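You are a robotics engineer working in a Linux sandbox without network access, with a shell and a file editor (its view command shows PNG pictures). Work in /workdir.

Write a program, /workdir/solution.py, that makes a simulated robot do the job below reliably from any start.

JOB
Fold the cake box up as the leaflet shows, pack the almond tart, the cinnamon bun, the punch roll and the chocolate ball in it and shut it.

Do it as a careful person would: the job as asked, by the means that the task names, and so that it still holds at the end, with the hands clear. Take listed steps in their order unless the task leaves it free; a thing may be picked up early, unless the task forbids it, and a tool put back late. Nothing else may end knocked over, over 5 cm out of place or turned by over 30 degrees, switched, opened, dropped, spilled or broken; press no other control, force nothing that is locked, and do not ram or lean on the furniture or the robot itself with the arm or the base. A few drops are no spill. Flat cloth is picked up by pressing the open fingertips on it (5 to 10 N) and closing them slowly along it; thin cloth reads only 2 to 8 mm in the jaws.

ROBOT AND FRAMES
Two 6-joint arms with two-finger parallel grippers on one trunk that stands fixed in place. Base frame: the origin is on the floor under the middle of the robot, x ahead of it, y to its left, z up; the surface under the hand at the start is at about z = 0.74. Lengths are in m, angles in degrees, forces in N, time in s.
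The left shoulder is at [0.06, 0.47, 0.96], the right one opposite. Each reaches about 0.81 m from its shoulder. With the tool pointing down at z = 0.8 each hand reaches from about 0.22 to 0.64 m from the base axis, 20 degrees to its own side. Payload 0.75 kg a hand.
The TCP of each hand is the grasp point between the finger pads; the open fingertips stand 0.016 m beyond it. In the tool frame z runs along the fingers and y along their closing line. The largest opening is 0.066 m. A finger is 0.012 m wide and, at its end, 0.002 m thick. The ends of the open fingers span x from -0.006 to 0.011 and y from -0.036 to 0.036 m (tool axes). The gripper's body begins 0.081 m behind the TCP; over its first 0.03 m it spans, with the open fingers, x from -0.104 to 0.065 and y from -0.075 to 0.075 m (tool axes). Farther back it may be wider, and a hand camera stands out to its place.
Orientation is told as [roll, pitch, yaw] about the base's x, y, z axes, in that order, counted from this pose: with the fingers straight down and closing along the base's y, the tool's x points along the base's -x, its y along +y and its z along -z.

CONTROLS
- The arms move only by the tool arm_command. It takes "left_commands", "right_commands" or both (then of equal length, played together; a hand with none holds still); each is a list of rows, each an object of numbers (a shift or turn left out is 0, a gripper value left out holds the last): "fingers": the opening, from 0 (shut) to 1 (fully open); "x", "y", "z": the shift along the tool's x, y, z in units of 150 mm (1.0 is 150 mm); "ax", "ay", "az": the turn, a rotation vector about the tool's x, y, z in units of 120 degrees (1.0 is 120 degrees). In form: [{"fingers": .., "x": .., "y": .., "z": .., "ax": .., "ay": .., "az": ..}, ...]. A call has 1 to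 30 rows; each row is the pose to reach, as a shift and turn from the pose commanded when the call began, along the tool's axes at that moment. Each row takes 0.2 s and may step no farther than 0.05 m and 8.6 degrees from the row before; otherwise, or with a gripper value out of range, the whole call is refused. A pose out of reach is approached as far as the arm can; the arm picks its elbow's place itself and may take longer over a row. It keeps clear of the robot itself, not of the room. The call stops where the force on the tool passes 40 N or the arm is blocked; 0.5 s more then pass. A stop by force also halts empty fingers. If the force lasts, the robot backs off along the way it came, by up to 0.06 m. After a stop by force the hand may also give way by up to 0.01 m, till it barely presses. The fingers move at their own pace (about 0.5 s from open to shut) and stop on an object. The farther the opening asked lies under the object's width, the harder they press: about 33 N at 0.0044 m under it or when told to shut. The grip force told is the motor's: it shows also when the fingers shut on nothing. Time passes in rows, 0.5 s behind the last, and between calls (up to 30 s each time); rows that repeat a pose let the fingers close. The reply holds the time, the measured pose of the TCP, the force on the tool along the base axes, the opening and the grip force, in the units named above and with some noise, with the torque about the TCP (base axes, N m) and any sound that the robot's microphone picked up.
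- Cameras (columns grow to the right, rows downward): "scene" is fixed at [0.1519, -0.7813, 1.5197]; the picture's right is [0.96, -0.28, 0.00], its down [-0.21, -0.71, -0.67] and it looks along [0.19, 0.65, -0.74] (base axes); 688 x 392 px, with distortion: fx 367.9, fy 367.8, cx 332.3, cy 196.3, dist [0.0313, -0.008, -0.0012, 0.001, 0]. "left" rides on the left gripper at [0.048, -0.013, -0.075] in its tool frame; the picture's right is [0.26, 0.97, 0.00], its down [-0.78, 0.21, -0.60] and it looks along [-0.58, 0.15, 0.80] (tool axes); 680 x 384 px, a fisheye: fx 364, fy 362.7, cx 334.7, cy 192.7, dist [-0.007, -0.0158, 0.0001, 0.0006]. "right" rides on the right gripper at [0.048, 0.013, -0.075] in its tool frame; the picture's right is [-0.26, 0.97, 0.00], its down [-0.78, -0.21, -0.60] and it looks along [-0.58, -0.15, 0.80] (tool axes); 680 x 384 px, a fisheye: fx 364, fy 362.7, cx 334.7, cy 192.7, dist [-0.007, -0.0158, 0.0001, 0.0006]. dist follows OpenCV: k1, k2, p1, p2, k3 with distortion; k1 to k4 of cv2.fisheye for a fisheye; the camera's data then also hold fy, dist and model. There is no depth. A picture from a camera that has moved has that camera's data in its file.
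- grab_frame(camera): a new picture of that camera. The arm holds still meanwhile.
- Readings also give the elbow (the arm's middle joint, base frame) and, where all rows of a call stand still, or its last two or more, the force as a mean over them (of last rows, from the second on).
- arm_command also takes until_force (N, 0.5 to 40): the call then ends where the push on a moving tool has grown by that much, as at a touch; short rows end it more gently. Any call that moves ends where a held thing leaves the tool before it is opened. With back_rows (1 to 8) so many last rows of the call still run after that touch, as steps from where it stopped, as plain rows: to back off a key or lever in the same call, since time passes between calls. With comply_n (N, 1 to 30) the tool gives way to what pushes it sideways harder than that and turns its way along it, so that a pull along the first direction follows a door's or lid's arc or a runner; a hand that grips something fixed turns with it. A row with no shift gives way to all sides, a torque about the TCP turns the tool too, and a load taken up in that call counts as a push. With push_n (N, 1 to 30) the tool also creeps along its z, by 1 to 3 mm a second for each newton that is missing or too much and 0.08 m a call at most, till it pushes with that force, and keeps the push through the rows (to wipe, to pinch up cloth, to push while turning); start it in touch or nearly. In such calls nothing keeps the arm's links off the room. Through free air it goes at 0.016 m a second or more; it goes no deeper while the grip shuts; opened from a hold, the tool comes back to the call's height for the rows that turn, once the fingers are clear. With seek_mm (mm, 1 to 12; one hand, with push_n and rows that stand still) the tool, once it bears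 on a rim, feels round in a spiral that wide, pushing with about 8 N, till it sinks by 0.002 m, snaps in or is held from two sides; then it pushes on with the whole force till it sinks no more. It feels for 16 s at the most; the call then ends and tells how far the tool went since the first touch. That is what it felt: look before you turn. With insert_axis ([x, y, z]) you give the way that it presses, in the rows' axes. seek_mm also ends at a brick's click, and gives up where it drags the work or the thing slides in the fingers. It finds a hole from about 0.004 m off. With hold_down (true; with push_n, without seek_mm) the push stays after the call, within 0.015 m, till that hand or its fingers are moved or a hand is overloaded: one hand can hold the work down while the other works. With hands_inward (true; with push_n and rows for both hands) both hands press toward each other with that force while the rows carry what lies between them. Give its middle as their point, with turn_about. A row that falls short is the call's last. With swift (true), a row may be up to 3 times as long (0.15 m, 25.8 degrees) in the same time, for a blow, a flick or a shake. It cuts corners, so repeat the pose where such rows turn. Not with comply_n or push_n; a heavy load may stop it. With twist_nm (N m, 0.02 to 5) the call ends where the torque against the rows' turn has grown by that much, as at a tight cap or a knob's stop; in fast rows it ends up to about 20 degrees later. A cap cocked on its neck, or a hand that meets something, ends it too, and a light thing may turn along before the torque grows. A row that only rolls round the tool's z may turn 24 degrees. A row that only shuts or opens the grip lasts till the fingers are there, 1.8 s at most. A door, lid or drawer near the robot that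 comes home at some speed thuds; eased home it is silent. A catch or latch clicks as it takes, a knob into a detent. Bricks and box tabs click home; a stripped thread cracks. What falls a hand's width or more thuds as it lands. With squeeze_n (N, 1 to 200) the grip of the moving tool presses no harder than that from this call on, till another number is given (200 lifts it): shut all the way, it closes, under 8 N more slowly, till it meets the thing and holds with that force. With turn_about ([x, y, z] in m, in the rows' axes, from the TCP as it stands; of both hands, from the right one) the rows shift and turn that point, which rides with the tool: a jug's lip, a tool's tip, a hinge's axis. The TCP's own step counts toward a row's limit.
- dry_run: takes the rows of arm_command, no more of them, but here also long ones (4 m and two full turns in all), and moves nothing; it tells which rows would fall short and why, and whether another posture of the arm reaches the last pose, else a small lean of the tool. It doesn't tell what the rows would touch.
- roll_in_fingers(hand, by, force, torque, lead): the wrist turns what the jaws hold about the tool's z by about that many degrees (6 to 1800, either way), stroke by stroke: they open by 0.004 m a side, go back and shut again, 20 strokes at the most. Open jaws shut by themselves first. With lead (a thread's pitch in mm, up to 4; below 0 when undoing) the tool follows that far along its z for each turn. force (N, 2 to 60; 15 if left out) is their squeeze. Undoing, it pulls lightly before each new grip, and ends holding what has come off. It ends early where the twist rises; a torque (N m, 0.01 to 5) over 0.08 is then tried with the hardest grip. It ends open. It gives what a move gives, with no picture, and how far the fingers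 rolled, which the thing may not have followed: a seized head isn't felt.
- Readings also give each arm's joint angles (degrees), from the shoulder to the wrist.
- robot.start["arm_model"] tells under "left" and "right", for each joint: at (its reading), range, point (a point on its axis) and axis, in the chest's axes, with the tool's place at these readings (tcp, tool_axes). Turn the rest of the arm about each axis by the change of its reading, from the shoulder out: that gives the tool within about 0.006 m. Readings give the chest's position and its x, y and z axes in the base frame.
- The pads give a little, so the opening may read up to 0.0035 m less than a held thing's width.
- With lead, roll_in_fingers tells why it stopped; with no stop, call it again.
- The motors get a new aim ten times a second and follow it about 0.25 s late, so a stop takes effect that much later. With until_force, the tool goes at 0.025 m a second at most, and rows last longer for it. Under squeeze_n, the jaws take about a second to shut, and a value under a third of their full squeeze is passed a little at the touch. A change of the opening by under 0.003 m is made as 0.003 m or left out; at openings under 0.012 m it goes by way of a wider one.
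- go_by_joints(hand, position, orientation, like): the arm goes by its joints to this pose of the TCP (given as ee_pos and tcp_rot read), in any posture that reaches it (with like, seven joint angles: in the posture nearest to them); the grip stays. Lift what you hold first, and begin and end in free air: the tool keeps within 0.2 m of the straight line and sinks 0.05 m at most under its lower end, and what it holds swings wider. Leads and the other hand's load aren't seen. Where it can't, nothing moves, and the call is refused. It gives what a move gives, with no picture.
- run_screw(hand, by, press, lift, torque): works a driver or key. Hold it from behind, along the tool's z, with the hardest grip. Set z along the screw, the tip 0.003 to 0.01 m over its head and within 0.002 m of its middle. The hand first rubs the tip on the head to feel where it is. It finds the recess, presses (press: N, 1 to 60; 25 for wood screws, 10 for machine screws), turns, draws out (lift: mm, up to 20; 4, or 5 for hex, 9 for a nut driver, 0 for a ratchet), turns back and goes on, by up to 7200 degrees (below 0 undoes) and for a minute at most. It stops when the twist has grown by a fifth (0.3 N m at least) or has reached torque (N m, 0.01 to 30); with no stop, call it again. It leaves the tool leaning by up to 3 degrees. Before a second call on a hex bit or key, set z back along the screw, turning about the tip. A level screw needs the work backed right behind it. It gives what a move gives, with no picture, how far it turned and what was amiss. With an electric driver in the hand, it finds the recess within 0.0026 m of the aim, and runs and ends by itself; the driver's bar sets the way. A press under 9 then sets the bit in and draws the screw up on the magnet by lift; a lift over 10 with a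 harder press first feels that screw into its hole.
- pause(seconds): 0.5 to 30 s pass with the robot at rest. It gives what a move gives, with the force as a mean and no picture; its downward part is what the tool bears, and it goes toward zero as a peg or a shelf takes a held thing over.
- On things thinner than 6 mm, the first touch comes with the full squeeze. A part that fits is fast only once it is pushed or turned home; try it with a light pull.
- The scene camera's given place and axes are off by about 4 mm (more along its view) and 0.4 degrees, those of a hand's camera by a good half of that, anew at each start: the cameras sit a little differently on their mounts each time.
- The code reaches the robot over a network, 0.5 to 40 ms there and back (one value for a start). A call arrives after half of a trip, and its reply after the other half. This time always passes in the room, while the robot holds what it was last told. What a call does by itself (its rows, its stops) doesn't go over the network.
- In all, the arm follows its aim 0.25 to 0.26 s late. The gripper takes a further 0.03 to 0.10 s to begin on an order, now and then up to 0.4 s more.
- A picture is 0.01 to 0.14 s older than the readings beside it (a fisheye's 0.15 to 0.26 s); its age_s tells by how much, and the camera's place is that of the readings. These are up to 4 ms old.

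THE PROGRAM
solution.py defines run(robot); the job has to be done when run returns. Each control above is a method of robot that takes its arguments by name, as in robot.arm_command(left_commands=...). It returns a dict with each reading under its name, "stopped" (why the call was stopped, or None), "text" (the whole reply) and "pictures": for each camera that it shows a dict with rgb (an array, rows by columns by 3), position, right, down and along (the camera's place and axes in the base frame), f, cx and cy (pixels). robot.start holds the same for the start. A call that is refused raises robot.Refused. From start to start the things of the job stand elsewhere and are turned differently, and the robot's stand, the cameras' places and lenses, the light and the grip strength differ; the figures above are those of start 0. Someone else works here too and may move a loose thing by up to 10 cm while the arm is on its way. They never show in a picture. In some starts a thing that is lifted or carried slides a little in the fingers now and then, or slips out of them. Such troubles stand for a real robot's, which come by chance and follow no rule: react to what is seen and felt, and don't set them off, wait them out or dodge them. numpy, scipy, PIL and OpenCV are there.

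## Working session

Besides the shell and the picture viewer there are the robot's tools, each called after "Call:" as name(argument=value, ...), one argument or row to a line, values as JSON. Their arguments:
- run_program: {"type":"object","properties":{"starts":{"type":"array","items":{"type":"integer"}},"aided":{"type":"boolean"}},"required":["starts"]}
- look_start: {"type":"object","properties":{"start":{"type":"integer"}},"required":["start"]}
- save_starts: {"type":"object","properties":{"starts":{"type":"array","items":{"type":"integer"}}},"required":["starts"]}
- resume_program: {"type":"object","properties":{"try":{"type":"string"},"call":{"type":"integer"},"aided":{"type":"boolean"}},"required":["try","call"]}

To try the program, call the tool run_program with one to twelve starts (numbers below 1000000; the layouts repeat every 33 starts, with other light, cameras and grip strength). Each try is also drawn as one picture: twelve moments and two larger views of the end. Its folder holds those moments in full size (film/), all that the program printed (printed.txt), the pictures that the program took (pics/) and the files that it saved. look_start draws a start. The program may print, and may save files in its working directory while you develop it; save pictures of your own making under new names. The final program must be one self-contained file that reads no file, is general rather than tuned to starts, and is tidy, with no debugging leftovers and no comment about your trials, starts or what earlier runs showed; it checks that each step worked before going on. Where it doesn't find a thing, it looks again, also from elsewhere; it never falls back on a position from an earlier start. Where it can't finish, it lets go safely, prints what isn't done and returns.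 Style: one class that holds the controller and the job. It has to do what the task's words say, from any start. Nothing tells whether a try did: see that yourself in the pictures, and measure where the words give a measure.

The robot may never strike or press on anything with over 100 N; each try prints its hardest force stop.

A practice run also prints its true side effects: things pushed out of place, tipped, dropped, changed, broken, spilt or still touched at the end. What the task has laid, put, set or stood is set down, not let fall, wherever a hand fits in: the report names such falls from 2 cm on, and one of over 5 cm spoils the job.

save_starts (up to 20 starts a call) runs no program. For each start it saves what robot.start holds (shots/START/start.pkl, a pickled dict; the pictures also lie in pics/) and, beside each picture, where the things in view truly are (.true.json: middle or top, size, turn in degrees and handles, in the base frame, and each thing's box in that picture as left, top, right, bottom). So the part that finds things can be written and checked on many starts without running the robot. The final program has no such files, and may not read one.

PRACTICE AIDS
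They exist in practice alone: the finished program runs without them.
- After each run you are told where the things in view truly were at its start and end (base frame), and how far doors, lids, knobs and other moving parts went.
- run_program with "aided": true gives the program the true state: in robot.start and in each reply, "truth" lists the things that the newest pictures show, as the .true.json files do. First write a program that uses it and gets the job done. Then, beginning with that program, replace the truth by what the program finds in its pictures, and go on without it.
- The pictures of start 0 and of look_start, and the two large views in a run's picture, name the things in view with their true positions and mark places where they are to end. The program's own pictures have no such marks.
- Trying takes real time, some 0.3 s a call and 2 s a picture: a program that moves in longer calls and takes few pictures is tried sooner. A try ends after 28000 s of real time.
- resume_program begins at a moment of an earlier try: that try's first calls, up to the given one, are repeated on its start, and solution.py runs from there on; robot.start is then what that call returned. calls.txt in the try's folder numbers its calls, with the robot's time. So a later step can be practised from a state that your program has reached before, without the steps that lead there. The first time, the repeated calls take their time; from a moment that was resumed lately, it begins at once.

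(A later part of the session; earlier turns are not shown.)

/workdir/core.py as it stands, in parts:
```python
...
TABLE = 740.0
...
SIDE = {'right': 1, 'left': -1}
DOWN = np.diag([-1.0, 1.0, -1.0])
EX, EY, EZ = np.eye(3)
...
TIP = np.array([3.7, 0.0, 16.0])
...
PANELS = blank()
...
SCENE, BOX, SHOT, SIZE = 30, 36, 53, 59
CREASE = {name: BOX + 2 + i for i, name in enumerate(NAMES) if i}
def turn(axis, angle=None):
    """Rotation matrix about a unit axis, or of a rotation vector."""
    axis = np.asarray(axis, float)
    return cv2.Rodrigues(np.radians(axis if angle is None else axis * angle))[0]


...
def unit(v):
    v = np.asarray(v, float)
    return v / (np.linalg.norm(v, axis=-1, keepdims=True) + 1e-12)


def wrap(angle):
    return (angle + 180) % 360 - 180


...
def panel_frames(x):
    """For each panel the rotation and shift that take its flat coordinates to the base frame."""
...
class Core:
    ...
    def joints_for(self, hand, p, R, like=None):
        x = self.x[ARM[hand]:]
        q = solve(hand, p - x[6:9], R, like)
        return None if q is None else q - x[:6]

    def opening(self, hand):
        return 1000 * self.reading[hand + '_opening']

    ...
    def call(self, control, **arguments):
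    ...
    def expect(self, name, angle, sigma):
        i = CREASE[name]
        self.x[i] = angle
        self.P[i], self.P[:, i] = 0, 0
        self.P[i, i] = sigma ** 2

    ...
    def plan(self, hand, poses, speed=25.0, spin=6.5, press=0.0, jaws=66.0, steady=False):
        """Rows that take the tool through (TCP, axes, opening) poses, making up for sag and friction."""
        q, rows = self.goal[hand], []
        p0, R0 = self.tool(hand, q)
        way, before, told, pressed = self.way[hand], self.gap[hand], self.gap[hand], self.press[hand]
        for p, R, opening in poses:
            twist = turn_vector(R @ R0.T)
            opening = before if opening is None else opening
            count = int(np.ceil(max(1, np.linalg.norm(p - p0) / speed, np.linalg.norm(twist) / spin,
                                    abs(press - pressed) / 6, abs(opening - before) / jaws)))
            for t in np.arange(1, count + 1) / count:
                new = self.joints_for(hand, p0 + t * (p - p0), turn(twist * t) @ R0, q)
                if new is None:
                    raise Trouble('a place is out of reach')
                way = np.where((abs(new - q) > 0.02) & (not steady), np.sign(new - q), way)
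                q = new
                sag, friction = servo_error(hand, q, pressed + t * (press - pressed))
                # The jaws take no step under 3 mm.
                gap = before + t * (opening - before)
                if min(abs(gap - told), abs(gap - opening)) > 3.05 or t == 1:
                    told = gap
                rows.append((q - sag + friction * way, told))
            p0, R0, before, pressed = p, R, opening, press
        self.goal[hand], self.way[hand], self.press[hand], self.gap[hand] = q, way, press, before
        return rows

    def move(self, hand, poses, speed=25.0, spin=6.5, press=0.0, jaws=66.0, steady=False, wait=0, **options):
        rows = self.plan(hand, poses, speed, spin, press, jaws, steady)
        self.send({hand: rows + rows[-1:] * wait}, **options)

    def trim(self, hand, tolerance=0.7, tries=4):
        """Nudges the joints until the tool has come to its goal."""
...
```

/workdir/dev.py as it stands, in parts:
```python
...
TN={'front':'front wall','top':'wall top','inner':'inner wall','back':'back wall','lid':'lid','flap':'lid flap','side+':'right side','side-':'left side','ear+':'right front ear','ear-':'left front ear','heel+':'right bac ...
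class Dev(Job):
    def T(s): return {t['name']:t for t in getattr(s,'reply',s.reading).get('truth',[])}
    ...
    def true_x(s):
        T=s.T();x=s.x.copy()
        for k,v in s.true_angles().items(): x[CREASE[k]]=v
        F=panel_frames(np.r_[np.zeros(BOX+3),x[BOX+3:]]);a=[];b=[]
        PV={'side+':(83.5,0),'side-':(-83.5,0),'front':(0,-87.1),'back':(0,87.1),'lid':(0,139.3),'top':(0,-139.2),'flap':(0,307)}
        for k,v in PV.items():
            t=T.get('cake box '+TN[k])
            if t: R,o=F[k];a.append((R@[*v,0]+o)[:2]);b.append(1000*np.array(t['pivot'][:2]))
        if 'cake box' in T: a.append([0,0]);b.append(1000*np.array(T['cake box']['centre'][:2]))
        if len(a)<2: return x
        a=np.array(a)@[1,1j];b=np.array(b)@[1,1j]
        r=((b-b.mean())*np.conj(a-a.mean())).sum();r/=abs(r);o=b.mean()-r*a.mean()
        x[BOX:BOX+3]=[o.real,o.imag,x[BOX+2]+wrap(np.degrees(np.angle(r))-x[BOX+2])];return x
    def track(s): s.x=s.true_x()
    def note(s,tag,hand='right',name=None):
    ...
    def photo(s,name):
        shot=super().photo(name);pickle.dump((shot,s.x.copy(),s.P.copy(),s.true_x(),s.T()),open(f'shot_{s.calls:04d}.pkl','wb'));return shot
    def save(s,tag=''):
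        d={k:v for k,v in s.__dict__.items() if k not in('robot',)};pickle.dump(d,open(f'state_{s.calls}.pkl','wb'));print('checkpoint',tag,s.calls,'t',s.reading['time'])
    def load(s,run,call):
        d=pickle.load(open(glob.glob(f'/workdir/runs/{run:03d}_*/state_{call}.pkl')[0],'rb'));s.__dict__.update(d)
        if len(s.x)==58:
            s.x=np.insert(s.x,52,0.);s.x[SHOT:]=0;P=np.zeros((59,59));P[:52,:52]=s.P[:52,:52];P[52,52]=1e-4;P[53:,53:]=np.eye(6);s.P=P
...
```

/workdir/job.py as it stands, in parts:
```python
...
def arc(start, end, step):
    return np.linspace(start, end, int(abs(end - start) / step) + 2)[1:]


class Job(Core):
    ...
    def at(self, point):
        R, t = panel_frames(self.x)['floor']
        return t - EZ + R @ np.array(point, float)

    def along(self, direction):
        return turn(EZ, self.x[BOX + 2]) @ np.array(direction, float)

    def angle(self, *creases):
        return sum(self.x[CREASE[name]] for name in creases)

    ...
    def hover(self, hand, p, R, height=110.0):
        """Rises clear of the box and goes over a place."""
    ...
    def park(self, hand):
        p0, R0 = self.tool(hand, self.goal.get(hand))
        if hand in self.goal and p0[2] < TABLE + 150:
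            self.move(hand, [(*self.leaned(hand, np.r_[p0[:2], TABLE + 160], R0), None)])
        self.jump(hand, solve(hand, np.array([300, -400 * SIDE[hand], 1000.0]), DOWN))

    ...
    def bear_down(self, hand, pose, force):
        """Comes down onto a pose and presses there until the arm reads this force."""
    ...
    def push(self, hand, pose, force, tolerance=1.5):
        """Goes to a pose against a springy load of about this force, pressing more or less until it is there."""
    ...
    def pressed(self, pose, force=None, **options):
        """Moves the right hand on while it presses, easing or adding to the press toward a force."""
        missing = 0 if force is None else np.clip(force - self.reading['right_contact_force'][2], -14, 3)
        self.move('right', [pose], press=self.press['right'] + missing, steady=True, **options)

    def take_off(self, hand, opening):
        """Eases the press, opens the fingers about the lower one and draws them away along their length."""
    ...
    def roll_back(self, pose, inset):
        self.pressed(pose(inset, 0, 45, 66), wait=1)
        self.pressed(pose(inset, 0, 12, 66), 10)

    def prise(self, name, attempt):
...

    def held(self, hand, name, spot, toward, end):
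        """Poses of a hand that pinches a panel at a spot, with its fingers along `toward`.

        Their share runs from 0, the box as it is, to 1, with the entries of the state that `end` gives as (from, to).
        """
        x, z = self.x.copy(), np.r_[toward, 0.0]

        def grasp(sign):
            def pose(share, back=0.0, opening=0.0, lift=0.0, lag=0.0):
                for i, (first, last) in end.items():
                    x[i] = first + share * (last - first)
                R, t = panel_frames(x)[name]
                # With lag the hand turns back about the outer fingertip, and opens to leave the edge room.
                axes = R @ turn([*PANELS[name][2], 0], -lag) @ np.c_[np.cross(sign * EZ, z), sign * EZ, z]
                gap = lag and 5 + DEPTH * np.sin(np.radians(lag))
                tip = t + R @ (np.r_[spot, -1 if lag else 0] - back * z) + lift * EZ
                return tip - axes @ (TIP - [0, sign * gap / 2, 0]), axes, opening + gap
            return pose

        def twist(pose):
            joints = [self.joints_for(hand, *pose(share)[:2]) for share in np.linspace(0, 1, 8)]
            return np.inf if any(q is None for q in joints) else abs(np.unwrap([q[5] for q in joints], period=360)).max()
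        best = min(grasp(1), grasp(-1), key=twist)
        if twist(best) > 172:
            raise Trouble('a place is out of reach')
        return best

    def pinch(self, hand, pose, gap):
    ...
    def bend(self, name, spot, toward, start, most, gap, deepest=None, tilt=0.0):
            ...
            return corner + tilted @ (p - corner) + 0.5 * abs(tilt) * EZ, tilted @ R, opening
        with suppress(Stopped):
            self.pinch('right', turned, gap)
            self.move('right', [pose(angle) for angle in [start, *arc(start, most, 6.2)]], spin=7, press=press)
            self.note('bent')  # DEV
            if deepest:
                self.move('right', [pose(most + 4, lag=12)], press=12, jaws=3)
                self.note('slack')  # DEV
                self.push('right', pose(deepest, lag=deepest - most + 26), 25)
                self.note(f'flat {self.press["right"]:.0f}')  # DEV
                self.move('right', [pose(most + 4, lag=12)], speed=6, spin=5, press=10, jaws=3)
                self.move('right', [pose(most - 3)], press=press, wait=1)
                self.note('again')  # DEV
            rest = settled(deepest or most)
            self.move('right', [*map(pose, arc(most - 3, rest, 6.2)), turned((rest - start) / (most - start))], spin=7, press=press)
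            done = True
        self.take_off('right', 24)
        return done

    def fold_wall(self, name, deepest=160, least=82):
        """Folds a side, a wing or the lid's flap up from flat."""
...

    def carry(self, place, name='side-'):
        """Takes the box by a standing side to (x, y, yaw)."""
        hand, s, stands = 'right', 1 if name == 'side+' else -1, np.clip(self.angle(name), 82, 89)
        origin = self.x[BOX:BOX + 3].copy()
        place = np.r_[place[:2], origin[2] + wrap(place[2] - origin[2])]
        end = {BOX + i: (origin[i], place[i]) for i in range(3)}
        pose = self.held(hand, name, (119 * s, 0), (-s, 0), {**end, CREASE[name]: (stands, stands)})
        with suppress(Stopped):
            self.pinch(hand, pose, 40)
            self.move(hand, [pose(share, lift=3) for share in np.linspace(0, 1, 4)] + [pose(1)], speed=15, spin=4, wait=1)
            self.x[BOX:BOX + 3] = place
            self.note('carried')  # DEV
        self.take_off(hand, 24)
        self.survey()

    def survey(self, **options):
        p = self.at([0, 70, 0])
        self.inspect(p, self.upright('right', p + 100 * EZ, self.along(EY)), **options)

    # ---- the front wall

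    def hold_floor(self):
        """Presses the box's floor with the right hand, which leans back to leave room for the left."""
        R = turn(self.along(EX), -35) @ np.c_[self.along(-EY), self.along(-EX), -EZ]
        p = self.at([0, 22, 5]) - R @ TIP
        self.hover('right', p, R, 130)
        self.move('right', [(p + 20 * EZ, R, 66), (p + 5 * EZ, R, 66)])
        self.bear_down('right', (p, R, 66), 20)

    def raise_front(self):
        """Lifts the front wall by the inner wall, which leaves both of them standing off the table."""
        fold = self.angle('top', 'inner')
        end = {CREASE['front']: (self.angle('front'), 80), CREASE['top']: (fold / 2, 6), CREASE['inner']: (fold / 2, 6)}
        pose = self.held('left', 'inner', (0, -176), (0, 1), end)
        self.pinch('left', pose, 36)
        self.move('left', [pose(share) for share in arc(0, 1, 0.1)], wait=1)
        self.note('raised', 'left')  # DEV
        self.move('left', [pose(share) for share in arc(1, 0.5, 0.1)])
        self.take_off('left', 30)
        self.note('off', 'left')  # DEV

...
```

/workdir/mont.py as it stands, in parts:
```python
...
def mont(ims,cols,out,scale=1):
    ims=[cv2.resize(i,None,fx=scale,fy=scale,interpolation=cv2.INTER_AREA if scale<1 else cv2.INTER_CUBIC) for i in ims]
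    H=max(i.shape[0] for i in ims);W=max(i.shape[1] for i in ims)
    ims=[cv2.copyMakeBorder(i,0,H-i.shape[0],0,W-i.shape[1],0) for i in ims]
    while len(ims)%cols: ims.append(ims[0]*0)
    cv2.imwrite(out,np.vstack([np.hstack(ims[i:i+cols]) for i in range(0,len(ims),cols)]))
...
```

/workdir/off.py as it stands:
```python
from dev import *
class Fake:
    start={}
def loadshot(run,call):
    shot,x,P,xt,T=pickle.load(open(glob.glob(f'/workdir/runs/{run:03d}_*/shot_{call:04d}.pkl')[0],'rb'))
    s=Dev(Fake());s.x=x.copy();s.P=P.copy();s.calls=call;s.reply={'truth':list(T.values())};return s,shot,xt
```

```bash
cd /workdir && python3 mont.py 53 right 2 0.8 655,677,680,683; ls runs/053_start28/film | head -20; sed -n '/^\[672\]/p;/^\[650\]/p;/^\[670\]/p' runs/053_start28/printed.txt
```

```text
00_574s.png
01_605s.png
02_605s.png
03_638s.png
04_672s.png
05_707s.png
06_707s.png
07_745s.png
08_785s.png
09_826s.png
10_826s.png
11_861s.png
[650] STOP stopped in row 1 (right hand): the force on the tool passed its limit at 44 N (the readings are from after the stop); the commanded pose is now the me: tips [118.2 236.4  50.2] [ 74.4 236.5   4.7] op 63.2 g 0.1 F [2. 1. 0.] | box [ 386.7 -117.6  179.7] 0 flap 91 side+ 91 side- 91 heel+ 82 heel- 81 wing+ 22
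[670] STOP stopped in row 3 (right hand): the held thing left the tool; the commanded pose is now the measured one: tips [107.  237.6  31.5] [ 80.2 237.9   4.8] op 37.8 g 3.9 F [-0. -0.  4.] | box [ 384.7 -115.8  181.4] 0 flap 91 side+ 91 side- 91 heel+ 82 heel- 81 wing+ 69
[672] STOP stopped in row 2 (right hand): the force on the tool passed its limit at 52 N (the readings are from after the stop); the commanded pose is now the me: tips [114.7 236.8  45.7] [ 77.8 237.5   6.8] op 53.7 g 0.1 F [5. 1. 2.] | box [ 381.7 -115.8  181.4] 1 flap 91 side+ 91 side- 91 heel+ 82 heel- 81 wing+ 35Traceback (most recent call last):
  File "/workdir/mont.py", line 18, in <module>
    mont(ims,int(sys.argv[3]) if len(sys.argv)>3 else 3,'v/a.png',float(sys.argv[4]) if len(sys.argv)>4 else 1)
    ~~~~^^^^^^^^^^^^^^^^^^^^^^^^^^^^^^^^^^^^^^^^^^^^^^^^^^^^^^^^^^^^^^^^^^^^^^^^^^^^^^^^^^^^^^^^^^^^^^^^^^^^^^^
  File "/workdir/mont.py", line 4, in mont
    H=max(i.shape[0] for i in ims);W=max(i.shape[1] for i in ims)
ValueError: max() iterable argument is empty
```

View /workdir/v/a.png

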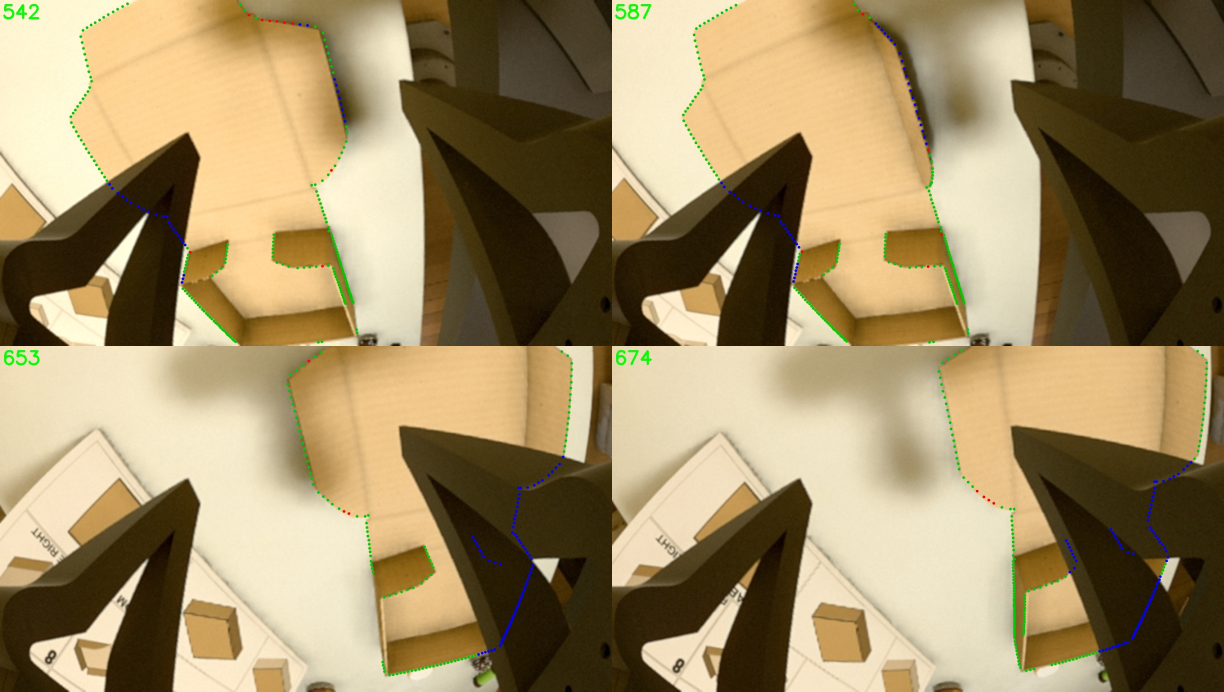

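```bash
cd /workdir && python3 mont.py 53 fit 2 0.35 655,677,680,686
```

```text
(no output)
```

View /workdir/v/a.png

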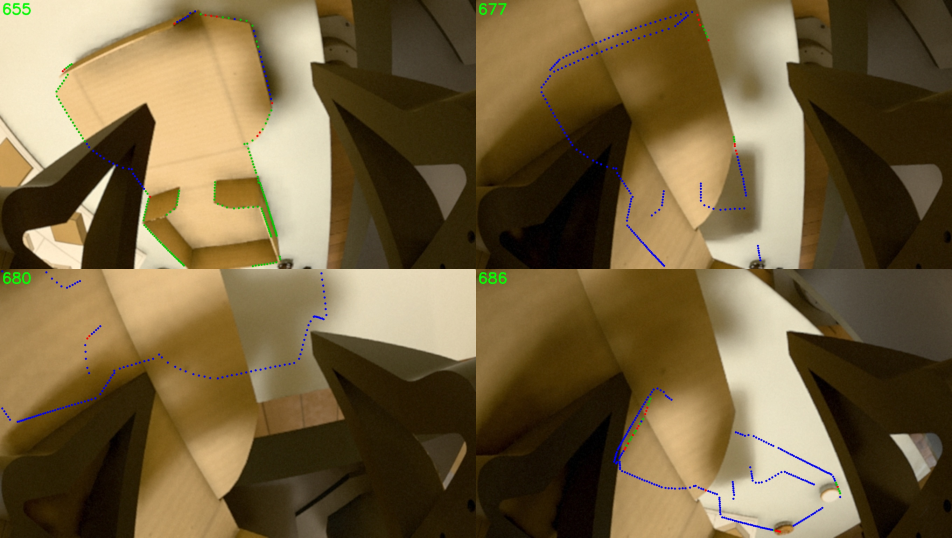

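```bash
cd /workdir && python3 - <<'E'
j=open('job.py').read()
j=j.replace("""        self.pressed(pose(inset, 0, 45, 66), wait=1)
        self.pressed(pose(inset, 0, 12, 66), 10)
""","""        self.pressed(pose(inset, 0, 44, self.opening('right') + 5), 12, jaws=8)
        self.pressed(pose(inset, 0, 40, 66), jaws=7)
        self.pressed(pose(inset, 0, 12, 66), 10)
""")
j=j.replace("""                self.push('right', pose(deepest, lag=deepest - most + 26), 25)
                self.note(f'flat {self.press["right"]:.0f}')  # DEV
                self.move('right', [pose(most + 4, lag=12)], speed=6, spin=5, press=10, jaws=3)
""","""                lag = 41 + 2.5 * (deepest - 160)
                self.move('right', [pose(most + 10, lag=0.8 * lag)], speed=6, spin=5, press=12, jaws=3)
                self.note('lagged')  # DEV
                self.push('right', pose(deepest, lag=lag), 16)
                self.note(f'flat {self.press["right"]:.0f}')  # DEV
                self.move('right', [pose(most + 10, lag=0.8 * lag), pose(most + 4, lag=12)], speed=6, spin=5, press=10, jaws=3)
""")
a=j.index("    def carry(");b=j.index("    def survey(")
j=j[:a]+'''    def carry(self, place, name='side-'):
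        """Takes the box to (x, y, yaw): the right hand by a standing side, or the left by the locked front."""
        origin = self.x[BOX:BOX + 3].copy()
        place = np.r_[place[:2], origin[2] + wrap(place[2] - origin[2])]
        end = {BOX + i: (origin[i], place[i]) for i in range(3)}
        if name == 'front':
            hand, pose = 'left', self.held('left', name, (0, -124), (0, 1), end, offset=2.3)
        else:
            s, stands = np.sign(PANELS[name][1][0]), np.clip(self.angle(name), 82, 89)
            hand, pose = 'right', self.held('right', name, (119 * s, 0), (-s, 0), {**end, CREASE[name]: (stands, stands)})
        with suppress(Stopped):
            self.pinch(hand, pose, 30)
            self.move(hand, [pose(share, lift=3) for share in np.linspace(0, 1, 4)] + [pose(1)], speed=15, spin=4, wait=1)
            self.x[BOX:BOX + 3] = place
            self.note('carried', hand)  # DEV
        self.take_off(hand, 24)
        if hand == 'left':
            self.park(hand)
        self.survey()

'''+j[b:]
j=j.replace("def held(self, hand, name, spot, toward, end):","def held(self, hand, name, spot, toward, end, offset=0.0, signs=(1, -1)):")
j=j.replace("np.r_[spot, -1 if lag else 0]","np.r_[spot, -1 if lag else offset]")
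j=j.replace("best = min(grasp(1), grasp(-1), key=twist)","best = min(map(grasp, signs), key=twist)")
a=j.index("    def hold_floor(");b=j.index("    def raise_front(")
j=j[:a]+'''    def hold_floor(self, hand, lean):
        """Presses the box's floor with one hand, which leans to its own side to leave room for the other."""
        s = SIDE[hand]
        R = turn(self.along(EX), -s * lean) @ np.c_[self.along(-s * EY), self.along(-s * EX), -EZ]
        p = self.at([0, 22 * s, 5]) - R @ TIP
        self.hover(hand, p, R, 130)
        self.move(hand, [(p + 20 * EZ, R, 66), (p + 5 * EZ, R, 66)])
        self.bear_down(hand, (p, R, 66), 20)

'''+j[b:]
j+='''
    # ---- the lid

    def raise_lid(self):
        """Lifts the lid by a wing until the back wall is upright, and lets it sink back to where it stays."""
        self.hold_floor('left', 28)
        self.note('held', 'left')  # DEV
        end = {CREASE['back']: (self.angle('back'), 87)}
        pose = self.held('right', 'wing-', (-109, 232), unit([1, -1]), end, signs=(-1,))
        self.pinch('right', pose, 30)
        for half in (arc(0, 0.5, 0.07), arc(0.5, 1, 0.07)):
            self.move('right', [pose(share) for share in half], wait=1)
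            self.note('raised')  # DEV
        self.move('right', [pose(share) for share in arc(1, 0.5, 0.07)], wait=1)
        self.note('lowered')  # DEV
        self.take_off('right', 30)
        self.take_off('left', 66)
        self.note('off')  # DEV

    def hold_rim(self):
        """Presses on the front wall near its corner with the shut left fingers."""
        R = turn(self.along(EX), 45) @ np.c_[self.along(EY), self.along(EX), -EZ]
        p = self.at([-76, -80, 56]) - R @ TIP
        self.hover('left', p, R, 150)
        self.move('left', [(p + 20 * EZ, R, 0), (p + 5 * EZ, R, 0)])
        self.trim('left')
        self.bear_down('left', (p, R, 0), 12)
        self.note('rim', 'left')  # DEV

    def shut_lid(self):
        """The right hand forks the lid's end: one finger pushes the lid over, the other tucks the flap in."""
        x, origin, back = self.x.copy(), self.at([20, 0, 0]), self.along(EY)
        straddle = self.straddle('right', origin, back, outer=True)

        def spot(name, y):
            R, t = panel_frames(x)[name]
            point = t + R @ [0, y, -1] - origin
            return np.array([point @ back, point[2]])

        def pose(wall, lid, reach, flap=None, roll=0.0):
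            x[[CREASE['back'], CREASE['lid'], CREASE['flap']]] = wall, lid, flap or 0
            tip = spot('lid', 307 - reach) if wall + lid >= 90 else spot('lid', 307) - [0, reach]
            if flap is None:
                return straddle(*tip, roll, 66)
            across = tip - spot('flap', 331)
            return straddle(*tip, np.degrees(np.arctan2(across[1], across[0])), np.linalg.norm(across))
        wall, lid = self.angle('back'), self.angle('lid')
        p, R, _ = pose(wall, lid, 35)
        p = p + 10 * back
        self.hover('right', p, R, p[2] - TABLE + 95)
        self.move('right', [(p, R, 66)])
        self.note('forked')  # DEV
        self.move('right', [pose(angle, lid, 35) for angle in arc(wall, 90, 6)], speed=15, wait=1)
        self.note('upright')  # DEV
        for first, last in ((lid, 30), (30, 42), (42, 54), (54, 71)):
            self.move('right', [pose(90, angle, 45 - angle / 7) for angle in arc(first, last, 5)], speed=10, wait=1)
            self.note(f'lid {last}')  # DEV
        self.move('right', [pose(90, 71, 35, 90), pose(90, 72, 35, 106)], speed=6, spin=4, jaws=3.5, wait=1)
        self.trim('right')
        self.note('tucked')  # DEV
        self.move('right', [pose(90, 78, 35, 104)], speed=3, wait=1)
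        self.note('entered')  # DEV
        self.move('right', [pose(90, 79, 33, roll=10)], speed=4, spin=4, jaws=7, wait=1)
        self.note('freed')  # DEV
        for lid, force in ((85, 0), (90, 5), (91, 12), (91, 20)):
            self.move('right', [pose(90, lid, 31)], speed=5, spin=4, press=force, wait=1)
            self.note(f'home {lid}')  # DEV
        self.take_off('right', 66)
        self.note('off')  # DEV
        self.take_off('left', 0)
        self.note('off', 'left')  # DEV
'''
open('job.py','w').write(j)
E
cat > t9.py <<'E'
from off import *
s,shot,xt=loadshot(53,628)
s.x=xt;s.x[BOX:BOX+3]=340,-135,180
s.x[CREASE['wing-']]=92
for sg in (1,-1):
  try:
    pose=s.held('right','wing-',(-109,232),unit([1,-1]),{CREASE['back']:(0,87)},signs=(sg,))
    for sh in (0,.25,.5,.75,1):
        p,R,_=pose(sh);print(sg,p,'x',R[:,0].round(2),'z',R[:,2].round(2),s.joints_for('right',p,R))
  except Trouble as e: print(sg,e)
E
python3 t9.py
```

```text
1 [ 418.8 -375.7  783.6] x [ 0.  -0.7 -0.7] z [ 0.   0.7 -0.7] [  -8.    31.1  119.8   60.4   52.8 -144.8]
1 [ 418.8 -349.   837.5] x [ 0.  -0.9 -0.4] z [ 0.   0.4 -0.9] [   6.6   15.8  119.2   33.3   44.1 -106.4]
1 [ 418.8 -304.2  877.6] x [ 0. -1. -0.] z [ 0.  0. -1.] [ 24.5  13.9 108.4   1.3  54.3 -65.7]
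1 [ 418.8 -247.7  898.3] x [ 0.  -0.9  0.3] z [ 0.  -0.3 -0.9] [ 39.6  24.8  89.2 -16.4  77.2 -45.2]
1 [ 418.8 -187.6  896.6] x [ 0.  -0.7  0.7] z [ 0.  -0.7 -0.7] [ 49.8  45.2  61.3 -27.4 103.9 -40.2]
-1 [ 419.  -380.9  778.4] x [-0.   0.7  0.7] z [ 0.   0.7 -0.7] [ -8.8  32.1 119.5  60.2  52.9  34.2]
-1 [ 419.  -355.8  834.6] x [-0.   0.9  0.4] z [ 0.   0.4 -0.9] [  5.5  16.1 119.5  33.5  44.   72.3]
-1 [ 419.  -311.6  877.4] x [-0.  1.  0.] z [ 0.  0. -1.] [ 23.4  13.5 109.1   1.3  54.1 113.2]
-1 [ 419.  -254.7  900.9] x [-0.   0.9 -0.3] z [ 0.  -0.3 -0.9] [ 38.9  23.9  90.2 -16.5  76.9 134.2]
-1 [ 419.  -193.1  901.6] x [-0.   0.7 -0.7] z [ 0.  -0.7 -0.7] [ 49.4  43.9  62.7 -27.6 103.6 139.6]
```

```bash
cd /workdir && cat > solution.py <<'E'
import sys;sys.path.insert(0,'/workdir')
from dev import *
def run(robot):
    s=Dev(robot);s.load(53,628);s.quiet=('front','top','inner','ear+','ear-','heel+','heel-')
    try:
        s.fold_wall('wing+',174);s.save()
        s.carry(np.array([395,-55,160.]));s.save()
        s.fold_wall('wing-',174);s.save()
        s.park('right');s.carry(np.array([340,-135,180.]),'front');s.save()
        s.raise_lid();s.park('left');s.photo('scene');s.save()
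    except Trouble as e: print('TROUBLE',e)
E
```

```text
(no output)
```

Call:
resume_program(
  try="053_start28",
  call=628,
  aided=true,
)

```text
start 28: the program ran to its end; ended at 1152 s after 297 calls; force stops 0; side effects: none; picture: runs/054_start28/film.png
truly, at the start (base frame, m): cake box middle [0.349, -0.249, 0.741], turned 167.0 degrees; almond tart middle [0.412, 0.036, 0.752], turned 81.0 degrees; cake box inside top [0.349, -0.25, 0.742], turned 167.0 degrees; cinnamon bun middle [0.583, 0.078, 0.753], turned -101.0 degrees; punch roll middle [0.266, 0.167, 0.752], turned 53.0 degrees; chocolate ball middle [0.298, 0.084, 0.756], turned -142.0 degrees; cake box right side middle [0.242, -0.225, 0.741], turned to -0.0 degrees (shut 90.0, open 0.0); cake box front wall middle [0.374, -0.138, 0.741], turned to -0.0 degrees (shut 90.0, open 0.0); cake box back wall middle [0.324, -0.359, 0.741], turned to -0.0 degrees (shut 90.0, open 0.0); cake box left side middle [0.456, -0.273, 0.741], turned to -0.0 degrees (shut 90.0, open 0.0); cake box right front ear middle [0.267, -0.113, 0.741], turned to -0.0 degrees (shut 90.0, open 0.0); cake box inner wall middle [0.386, -0.083, 0.741], turned to -0.0 degrees (shut 90.0, open 0.0); cake box wall top middle [0.38, -0.111, 0.741], turned to -0.0 degrees (shut 90.0, open 0.0); cake box right back ear middle [0.218, -0.334, 0.741], turned to 0.0 degrees (shut 90.0, open 0.0); cake box left front ear middle [0.481, -0.162, 0.741], turned to -0.0 degrees (shut 90.0, open 0.0); cake box left back ear middle [0.431, -0.382, 0.741], turned to 0.0 degrees (shut 90.0, open 0.0)
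truly, at the end (base frame, m): cake box middle [0.338, -0.134, 0.741], turned 180.0 degrees; almond tart middle [0.419, 0.063, 0.752], turned 84.0 degrees; cake box inside top [0.338, -0.135, 0.742], turned 180.0 degrees; cinnamon bun middle [0.583, 0.078, 0.753], turned -101.0 degrees; punch roll middle [0.266, 0.167, 0.752], turned 53.0 degrees; chocolate ball middle [0.298, 0.084, 0.756], turned -142.0 degrees; cake box left lid wing middle [0.415, -0.349, 0.801], turned to 93.6 degrees (shut 90.0, open 0.0); cake box lid flap middle [0.336, -0.424, 0.824], turned to 91.1 degrees (shut 90.0, open 0.0); cake box lid middle [0.336, -0.35, 0.78], turned to -1.9 degrees (shut 90.0, open 0.0); cake box left back ear middle [0.394, -0.223, 0.767], turned to 81.6 degrees (shut 90.0, open 0.0); cake box right lid wing middle [0.254, -0.348, 0.801], turned to 84.0 degrees (shut 90.0, open 0.0); cake box back wall middle [0.337, -0.245, 0.749], turned to 17.9 degrees (shut 90.0, open 0.0); cake box right back ear middle [0.281, -0.222, 0.767], turned to 82.3 degrees (shut 90.0, open 0.0); cake box left side middle [0.422, -0.134, 0.767], turned to 88.7 degrees (shut 90.0, open 0.0); cake box right side middle [0.254, -0.133, 0.767], turned to 88.7 degrees (shut 90.0, open 0.0); cake box wall top middle [0.338, -0.048, 0.793], turned to 81.7 degrees (shut 90.0, open 0.0)
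truly, parts that move: cake box right side turns from 90 (shut) to 0 (open) degrees: -0 at the start, -0 to 91.5 on the way, 88.7 at the end; cake box front wall turns from 90 (shut) to 0 (open) degrees: -0 at the start, -0 to 89.6 on the way, 89.5 at the end; cake box back wall turns from 90 (shut) to 0 (open) degrees: -0 at the start, -3 to 82.3 on the way, 17.9 at the end; cake box left side turns from 90 (shut) to 0 (open) degrees: -0 at the start, -0 to 91.4 on the way, 88.7 at the end; cake box right front ear turns from 90 (shut) to 0 (open) degrees: -0 at the start, -0 to -0 on the way, -0 at the end; cake box inner wall turns from 90 (shut) to 0 (open) degrees: -0 at the start, -0 to 97.4 on the way, 97.4 at the end; cake box wall top turns from 90 (shut) to 0 (open) degrees: -0 at the start, -0 to 86.1 on the way, 81.7 at the end; cake box right back ear turns from 90 (shut) to 0 (open) degrees: 0 at the start, 0 to 89.1 on the way, 82.3 at the end
ng+ 88 wing- 145
[882] slack: tips [-49.  238.1   9.1] [-54.9 238.1  15. ] op 8.4 g 0.8 F [-1. -2. -0.] | box [386.7 -52.1 155.7] 0 flap 91 side+ 91 side- 91 wing+ 85 wing- 155
[883] lagged: tips [-38.3 237.5  11.9] [-56.9 237.   13.1] op 18.6 g 0.1 F [3. 4. 4.] | box [385.2 -52.3 155.6] 0 flap 91 side+ 91 side- 91 wing+ 84 wing- 156
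[884] flat 16: tips [-35.6 237.4   3.6] [-54.7 237.    5.9] op 19.2 g 2.9 F [-1. -1. 16.] | box [385.2 -52.7 155.4] 0 flap 91 side+ 91 side- 91 wing+ 84 wing- 172
[885] STOP stopped in row 11 (right hand): the held thing left the tool; the commanded pose is now the measured one: tips [-50.3 237.6   8.6] [-56.5 237.5  14.9] op 8.9 g 0.6 F [-0.  0.  1.] | box [385.7 -52.7 155.9] 0 flap 91 side+ 91 side- 91 wing+ 84 wing- 154
[887] again: tips [-58.7 237.4  18.4] [-59.2 237.4  19. ] op 0.8 g 29.2 F [0. 4. 7.] | box [385.2 -52.2 155.9] 0 flap 91 side+ 91 side- 91 wing+ 84 wing- 143
[893] see right 0.84 box [378.8 -52.  158.1] err [ 0.4 -0.1 -0.2] {'wing+': (91, 84), 'wing-': (87, 93)} [194.8, 138.8]
checkpoint  893 t 1104.6
[900] pinched: tips [  0.5 -89.6  35.6] [  0.5 -83.9  36.1] op 5.7 g 29.0 F [-8.  5. -0.] | box [378.7 -50.  158. ] 3 back -3 flap 91 side+ 91 side- 91 wing- 93
[901] carried: tips [ -0.2 -89.8  35.8] [ -0.2 -84.1  36.3] op 5.7 g 28.9 F [ 5. -9.  4.] | box [ 338.1 -132.5  179.9] 3 back -3 flap 91 side+ 91 side- 91 wing+ 84
[907] see right 0.93 box [ 336.5 -133.5  180. ] err [-1.3 -0.6 -0. ] {'inner': (90, 94), 'wing+': (90, 84)} 
checkpoint  907 t 1124.0
[912] held: tips [ 37.  -21.3   6.7] [-28.9 -20.7   6.7] op 65.9 g 0.2 F [ 0. -1. 19.] | box [ 337.9 -133.   180. ] 0 side+ 91 side- 91 wing+ 84
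[917] pinched: tips [-78.1 231.8  29.7] [-77.3 231.8  29.7] op 0.8 g 29.1 F [-5.  1. -1.] | box [ 337.7 -133.1  179.8] 0 flap 91 side+ 91 side- 91 wing- 95
[918] raised: tips [-78.4 184.3 120.1] [-77.6 184.3 120.1] op 0.8 g 29.1 F [ 7.  3. -1.] | box [ 337.7 -123.   179.7] 0 lid 8 flap 91 side+ 89 side- 89 wing- 93
[919] raised: tips [-78.8  68.1 148.3] [-78.   68.1 148.3] op 0.8 g 29.0 F [7. 9. 1.] | box [ 337.6 -133.6  179.7] 0 back 82 lid 7 flap 91 side+ 89 side- 89 wing- 93
[920] lowered: tips [-77.8 183.2 122.7] [-77.  183.2 122.7] op 0.8 g 29.4 F [-6. -4. -2.] | box [ 337.7 -122.4  179.7] 0 lid 5 flap 91 side+ 89 side- 89 wing- 94
[922] off: tips [-91.9 172.5 202.4] [-62.  174.2 200.7] op 30.0 g 0.0 F [-0.  0. -5.] | box [ 337.6 -133.7  179.7] 0 back 18 flap 91 side+ 89 side- 89 wing- 94
checkpoint  925 t 1152.5
```

```bash
cd /workdir && cut -c1-200 runs/054_start28/printed.txt | grep -v "closed\|squeeze" | sed 's/flap 91 //' | head -75
```

```text
[631] see right 0.93 box [ 386.  -118.3  179.7] err [-0.6  0.3 -0.1] {'top': (89, 86), 'wing+': (1, 0)} 
[634] see right 0.82 box [ 386.6 -118.2  179.5] err [-0.   0.4 -0.3] {'inner': (90, 94), 'heel+': (79, 82)} 
[643] wing+ down: in (-5.9, 2.8) out (49.7, 0.9) op 55.6 g 0.2 F -0,34 | 0.5
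[646] wing+ rolled: in (-4.8, 3.0) out (41.8, 14.7) op 48.1 g 8.3 F 11,27 | 18.2
[647] wing+ rolled: in (-5.1, 3.3) out (37.7, 23.9) op 47.5 g 6.1 F 11,25 | 31.3
[648] wing+ rolled: in (-5.2, 3.8) out (32.6, 31.1) op 46.7 g 3.8 F 13,22 | 42.4
[649] STOP stopped in row 3 (right hand): the held thing left the tool; the commanded pose is now the measured one: tips [109.7 235.5  32. ] [ 82.  236.1   5.5] op 38.3 g 0.1 F [-4. -1. -2.] | box [ 3
[650] wing+ rolled: in (1.3, 4.1) out (29.5, 31.3) op 39.2 g 0.0 F 7,19 | 18.5
[658] see right 0.91 box [ 389.5 -115.5  180.5] err [-0.3  1.5 -0.1] {'top': (89, 86), 'heel+': (77, 82), 'wing+': (6, 18)} [318.4, 316.4, 294.4, 270.4, 238.4, 236.39999999999998, 231.6]
[661] see right 0.89 box [ 389.7 -115.   180.5] err [-0.1  1.7 -0.1] {'inner': (90, 94), 'heel+': (77, 82), 'wing+': (7, 18)} 
[670] wing+ down: in (-5.9, 2.9) out (48.0, 1.2) op 54.0 g 0.1 F 2,31 | 17.6
[672] wing+ rolled: in (-5.6, 3.3) out (39.7, 14.3) op 46.7 g 0.0 F 9,21 | 33.2
[673] wing+ rolled: in (-6.0, 3.4) out (35.4, 23.2) op 45.9 g 0.0 F 11,28 | 46.3
[674] wing+ rolled: in (-6.0, 4.1) out (30.1, 29.8) op 44.3 g 7.5 F 12,22 | 57.3
[675] wing+ rolled: in (-5.9, 4.6) out (24.8, 34.6) op 42.9 g 8.5 F 12,26 | 67.2
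[683] see right 0.96 box [ 390.1 -115.1  180.9] err [-0.5  1.1 -0.1] {'top': (89, 86), 'heel+': (77, 82), 'wing+': (30, 32)} [286.79999999999995, 296.79999999999995, 309.2, 313.2, 285.20000000000005, 
[693] wing+ down: in (-4.5, 2.7) out (47.6, 2.8) op 52.1 g 0.0 F 2,26 | 32.2
[698] wing+ slid: in (-4.8, 2.6) out (8.2, 2.7) op 13.0 g 1.3 F 5,25 | 75.3
[699] wing+ rolled: in (-5.0, 3.6) out (3.5, 7.1) op 9.2 g 0.0 F 6,22 | 101.2
[700] wing+ rolled: in (-5.8, 4.1) out (-0.3, 9.6) op 7.8 g 0.0 F 7,23 | 123.9
[701] wing+ rolled: in (-5.0, 3.1) out (5.8, 3.9) op 10.8 g 0.1 F 1,17 | 81.9
[707] see right 0.95 box [ 396.2 -114.5  181.4] err [-0.2  1.7 -0.1] {'top': (89, 86), 'heel+': (77, 82), 'wing+': (64, 64)} [175.59999999999997, 175.59999999999997, 179.59999999999997, 180.3999999999
[712] pinched: tips [ 88.7 235.7  30.5] [ 87.6 235.7  30.8] op 1.1 g 28.7 F [0. 1. 5.] | box [ 401.7 -114.8  181.4] 0 side+ 91 side- 91 wing+ 75
[713] bent: tips [ 55.7 234.5  20.1] [ 55.3 234.5  19.5] op 0.8 g 28.8 F [5. 1. 8.] | box [ 396.4 -115.8  181.4] 0 side+ 91 side- 91 wing+ 145
[714] slack: tips [ 56.7 236.1  11.9] [ 50.9 236.2   5.8] op 8.4 g 0.6 F [-7. -3. -2.] | box [ 396.4 -115.8  181.4] 0 side+ 91 side- 91 wing+ 160
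[715] lagged: tips [ 62.9 237.1  12.5] [ 42.6 237.3  10.7] op 20.3 g 4.9 F [-5. -1.  1.] | box [ 397.4 -115.5  181.8] 0 side+ 91 side- 91 wing+ 151
[719] flat 31: tips [ 60.9 237.5   8.4] [ 39.6 237.7   5. ] op 21.6 g 6.3 F [ 5.  3. 34.] | box [ 397.3 -115.   181.9] 0 side+ 91 side- 91 wing+ 162
[721] again: tips [ 62.9 236.5  17.8] [ 62.4 236.5  17.2] op 0.8 g 29.1 F [7. 1. 2.] | box [ 398.7 -113.8  182.3] 0 side+ 91 side- 91 wing+ 141
[727] see right 0.93 box [ 395.8 -114.4  181.3] err [-0.6  1.6  0.2] {'top': (89, 86), 'heel+': (77, 82), 'wing+': (91, 92)} [253.20000000000002, 222.8]
checkpoint  727 t 900.8
[731] pinched: tips [-82.4  -2.2  35.7] [-83.2  -2.2  35.7] op 0.8 g 28.7 F [2. 2. 3.] | box [ 396.5 -115.   180.5] 2 side+ 91 side- 91
[732] carried: tips [-82.3  -2.2  35.7] [-83.1  -2.2  35.7] op 0.8 g 29.3 F [4. 9. 2.] | box [395.9 -57.4 159.4] 2 side+ 91 side- 91
[737] see right 0.90 box [395.2 -56.3 159.5] err [-0.2  0.9 -0.1] {'inner': (90, 94)} 
checkpoint  737 t 915.1
[740] see right 0.98 box [395.5 -57.6 159.5] err [ 0.1 -0.6 -0.1] {'wing-': (2, 1)} 
[743] see right 0.91 box [395.2 -57.3 159.6] err [-0.2 -0.2  0. ] {} 
[751] wing- down: in (-7.0, 2.7) out (47.8, 1.0) op 54.8 g 0.2 F -2,26 | 0.7
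[753] wing- rolled: in (-6.9, 3.0) out (41.9, 14.8) op 50.2 g 6.9 F 2,26 | 18.8
[754] wing- rolled: in (-6.7, 3.3) out (35.1, 23.4) op 46.4 g 0.0 F -7,31 | 6.2
[755] wing- rolled: in (-6.9, 3.8) out (30.7, 30.5) op 46.2 g 0.0 F -3,23 | 6.2
[756] wing- rolled: in (-6.7, 4.1) out (22.5, 32.2) op 40.5 g 0.0 F -2,18 | 6.2
[764] see right 0.97 box [396.5 -56.9 159.4] err [ 0.3 -0.7 -0.1] {'wing-': (6, 6)} [174.8, 170.8, 166.8, 154.8, 62.8, 59.599999999999994, 50.0]
[767] see right 0.79 box [396.1 -56.4 159.6] err [-0.  -0.2  0.1] {} 
[774] wing- down: in (-9.7, 2.7) out (45.4, 1.0) op 55.1 g 0.0 F -0,25 | 6.2
[776] wing- rolled: in (-9.6, 2.8) out (41.1, 14.8) op 52.1 g 11.6 F 1,31 | 25.1
[777] wing- rolled: in (-9.2, 3.3) out (36.4, 25.1) op 50.5 g 7.8 F -4,28 | 39.9
[778] wing- rolled: in (-8.5, 3.8) out (31.1, 31.9) op 48.6 g 2.1 F -2,23 | 50.9
[779] wing- rolled: in (-1.2, 4.0) out (29.7, 34.2) op 43.2 g 2.7 F 1,18 | 51.2
[787] see right 0.96 box [389.7 -55.2 159. ] err [-0.4 -0.3  0.1] {'wing-': (24, 24)} [108.8, 144.8, 154.8, 164.8, 156.8, 78.8, 36.8]
[796] wing- down: in (-8.9, 2.8) out (46.7, 2.7) op 55.6 g 0.8 F -0,25 | 23.7
[799] wing- rolled: in (-9.1, 3.2) out (35.9, 14.0) op 46.2 g 6.4 F -1,25 | 41.1
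[800] wing- rolled: in (-8.9, 3.1) out (31.1, 22.0) op 44.3 g 1.4 F -7,32 | 56.1
[801] wing- rolled: in (-8.6, 3.6) out (23.9, 26.5) op 39.7 g 0.0 F -2,19 | 25.9
[802] wing- rolled: in (-8.7, 3.8) out (17.0, 28.2) op 35.4 g 0.1 F -0,20 | 25.9
[810] see right 0.95 box [392.3 -55.5 158.9] err [ 0.2  0.3 -0.2] {'wing-': (24, 26)} [188.8, 214.8, 230.8, 230.8, 226.8, 144.8, 114.80000000000001]
[818] wing- down: in (-9.9, 2.8) out (45.5, 2.6) op 55.4 g 0.0 F -1,24 | 25.9
[821] wing- rolled: in (-9.5, 2.9) out (34.9, 13.5) op 45.6 g 6.0 F -2,29 | 44.0
[822] wing- rolled: in (-9.5, 3.3) out (29.2, 21.8) op 42.9 g 0.1 F -2,19 | 26.4
[823] wing- rolled: in (-9.6, 3.5) out (22.7, 26.0) op 39.4 g 0.0 F -4,28 | 26.4
[824] wing- rolled: in (-9.6, 3.8) out (18.7, 30.8) op 39.2 g 0.2 F -2,22 | 26.4
[832] see right 0.94 box [393.1 -56.6 158.9] err [ 0.   0.2 -0. ] {'wing-': (25, 26)} [166.8, 202.8, 216.8, 226.8, 226.8, 140.8, 88.80000000000001]
[840] wing- down: in (-8.6, 2.8) out (45.7, 2.7) op 54.3 g 0.1 F -2,22 | 26.4
[843] wing- rolled: in (-8.6, 3.0) out (34.8, 13.5) op 44.6 g 2.4 F -1,29 | 44.5
[844] wing- rolled: in (-8.4, 3.3) out (29.8, 21.7) op 42.4 g 6.2 F -4,26 | 59.4
[845] wing- rolled: in (-8.1, 3.4) out (25.1, 26.6) op 40.5 g 0.5 F -3,23 | 70.1
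[846] wing- rolled: in (-0.5, 3.9) out (25.5, 29.1) op 36.2 g 3.6 F 3,19 | 73.3
[854] see right 0.93 box [389.7 -55.1 157.7] err [-0.   0.1 -0.1] {'wing-': (36, 36)} [50.8, 122.80000000000001, 152.8, 156.8, 158.8, 154.8, 44.8]
[862] wing- down: in (-12.2, 2.8) out (38.3, 2.3) op 50.5 g 0.1 F -3,24 | 36.5
[866] wing- slid: in (-11.8, 2.6) out (1.7, 2.5) op 13.5 g 3.3 F 2,27 | 82.5
[867] wing- rolled: in (-11.8, 3.2) out (-1.3, 7.4) op 11.3 g 2.6 F -4,24 | 108.9
[868] wing- rolled: in (-11.6, 3.9) out (-6.0, 9.3) op 7.8 g 0.0 F -3,22 | 133.7
[869] wing- rolled: in (-10.6, 3.0) out (-0.1, 3.7) op 10.5 g 4.8 F -1,12 | 94.4
[875] see right 0.89 box [382.5 -51.8 156.9] err [ 0.4  0.3 -0.2] {'wing-': (69, 69)} [40.8, 40.8, 40.8, 42.8, 148.8, 144.8, 152.8]
[880] pinched: tips [-85.4 237.6  30.4] [-86.2 237.6  30.2] op 0.8 g 28.6 F [-2. -1. -0.] | box [383.1 -51.7 157.3] 0 side+ 91 side- 91 wing+ 92 wing- 77
[881] bent: tips [-56.8 237.8  18.3] [-57.3 237.8  18.9] op 0.8 g 29.1 F [0. 4. 9.] | box [386.7 -53.  156. ] 0 side+ 91 side- 91 wing+ 88 wing- 145
```

```bash
cd /workdir && python3 - <<'E'
import cv2,glob
from mont import mont
f=sorted(glob.glob('runs/054_start28/pics/*scene*.png'))[-1]
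ims=[cv2.imread(f)]+[cv2.resize(cv2.imread(x),(680,384)) for x in sorted(glob.glob('runs/054_start28/fit_*.jpg'))[-1:]]
mont(ims,2,'v/a.png')
E
```

```text
(no output)
```

View /workdir/v/a.png

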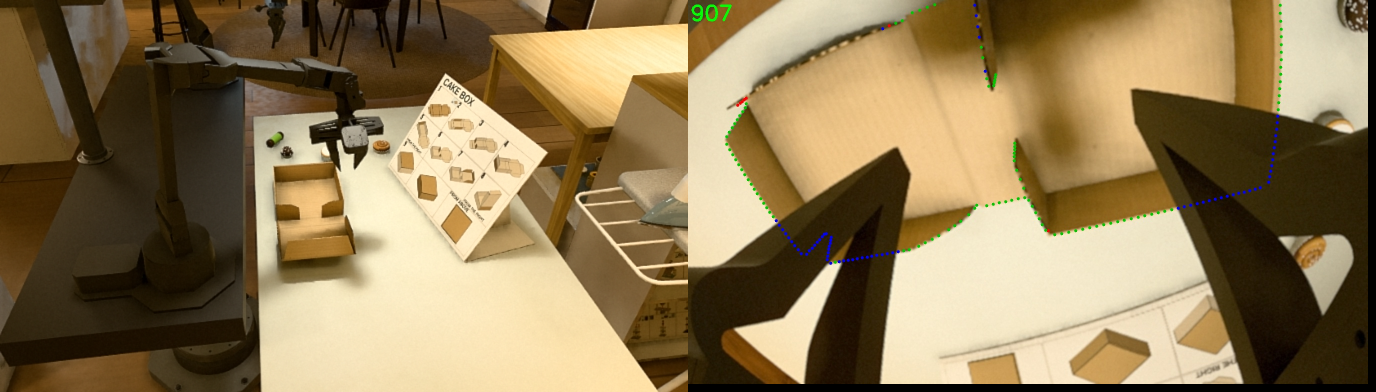

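```bash
cd /workdir && python3 - <<'E'
j=open('job.py').read()
a=j.index("        def pose(wall, lid, reach, flap=None");b=j.index("        for first, last in ((lid, 30)")
j=j[:a]+'''        def pose(wall, lid, reach, flap=None, roll=0.0):
            x[[CREASE['back'], CREASE['lid'], CREASE['flap']]] = wall, lid, flap or 0
            tip = spot('lid', 307 - reach)
            if wall + lid < 90:
                lean = np.radians(np.clip(0.6 * (70 - wall - lid), 0, 30))
                return straddle(*(spot('lid', 307) - reach * np.array([np.sin(lean), np.cos(lean)])), -np.degrees(lean), 66)
            if flap is None:
                return straddle(*tip, roll, 66)
            across = tip - spot('flap', 331)
            return straddle(*tip, np.degrees(np.arctan2(across[1], across[0])), np.linalg.norm(across))
        wall, lid = self.angle('back'), self.angle('lid')
        p, R, _ = pose(wall, lid, 35)
        p = p + 12 * unit(back - R[:, 2] * (R[:, 2] @ back))
        self.hover('right', p - 90 * R[:, 2], R, p[2] - TABLE + 90)
        self.move('right', [(p, R, 66)])
        self.note('forked')  # DEV
        for first, last in ((wall, 50), (50, 90)):
            self.move('right', [pose(angle, lid, 35) for angle in arc(first, last, 6)], speed=15, wait=1)
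            self.note('upright')  # DEV
'''+j[b:]
open('job.py','w').write(j)
c=open('core.py').read()
c=c.replace("""                                    abs(press - pressed) / 6, abs(opening - before) / jaws)))
""","""                                    abs(press - pressed) / 6, abs(opening - before) / jaws)))
            end = self.joints_for(hand, p, R, q)
            if steady and end is not None:
                count = max(count, int(abs(wrap(end - q)).max() / 4) + 1)
""")
open('core.py','w').write(c)
d=open('dev.py').read()
d=d.replace("""        for k,v in PV.items():
            t=T.get('cake box '+TN[k])
""","""        for k,v in PV.items():
            t=T.get('cake box '+TN[k])
            if k in('lid','flap') and 'cake box back wall' not in T and abs(x[CREASE['flap']])>5: continue
""")
d=d.replace("""    def track(s)""","""    def watch(s,tag=''):
        s.photo('scene');s.note('watch '+tag)
    def track(s)""")
open('dev.py','w').write(d)
E
cat > solution.py <<'E'
import sys;sys.path.insert(0,'/workdir')
from dev import *
class D(Dev):
    def note(s,tag,*a,**k):
        if tag.split()[0] in('rim','forked','lid','tucked','entered','freed','off'): s.call('grab_frame',camera='scene')
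        super().note(tag,*a,**k)
def run(robot):
    s=D(robot);s.load(54,925);s.quiet=('front','ear+','ear-','heel+','heel-','inner')
    try:
        s.expect('back',18,3);s.expect('lid',-2,2)
        s.survey();s.hover('right',np.array([340,-400,0.]),DOWN,200)
        s.hold_rim();s.save()
        s.shut_lid();s.park('left');s.park('right');s.call('pause',seconds=5);s.watch();s.save()
    except Trouble as e: print('TROUBLE',e)
E
```

```text
(no output)
```

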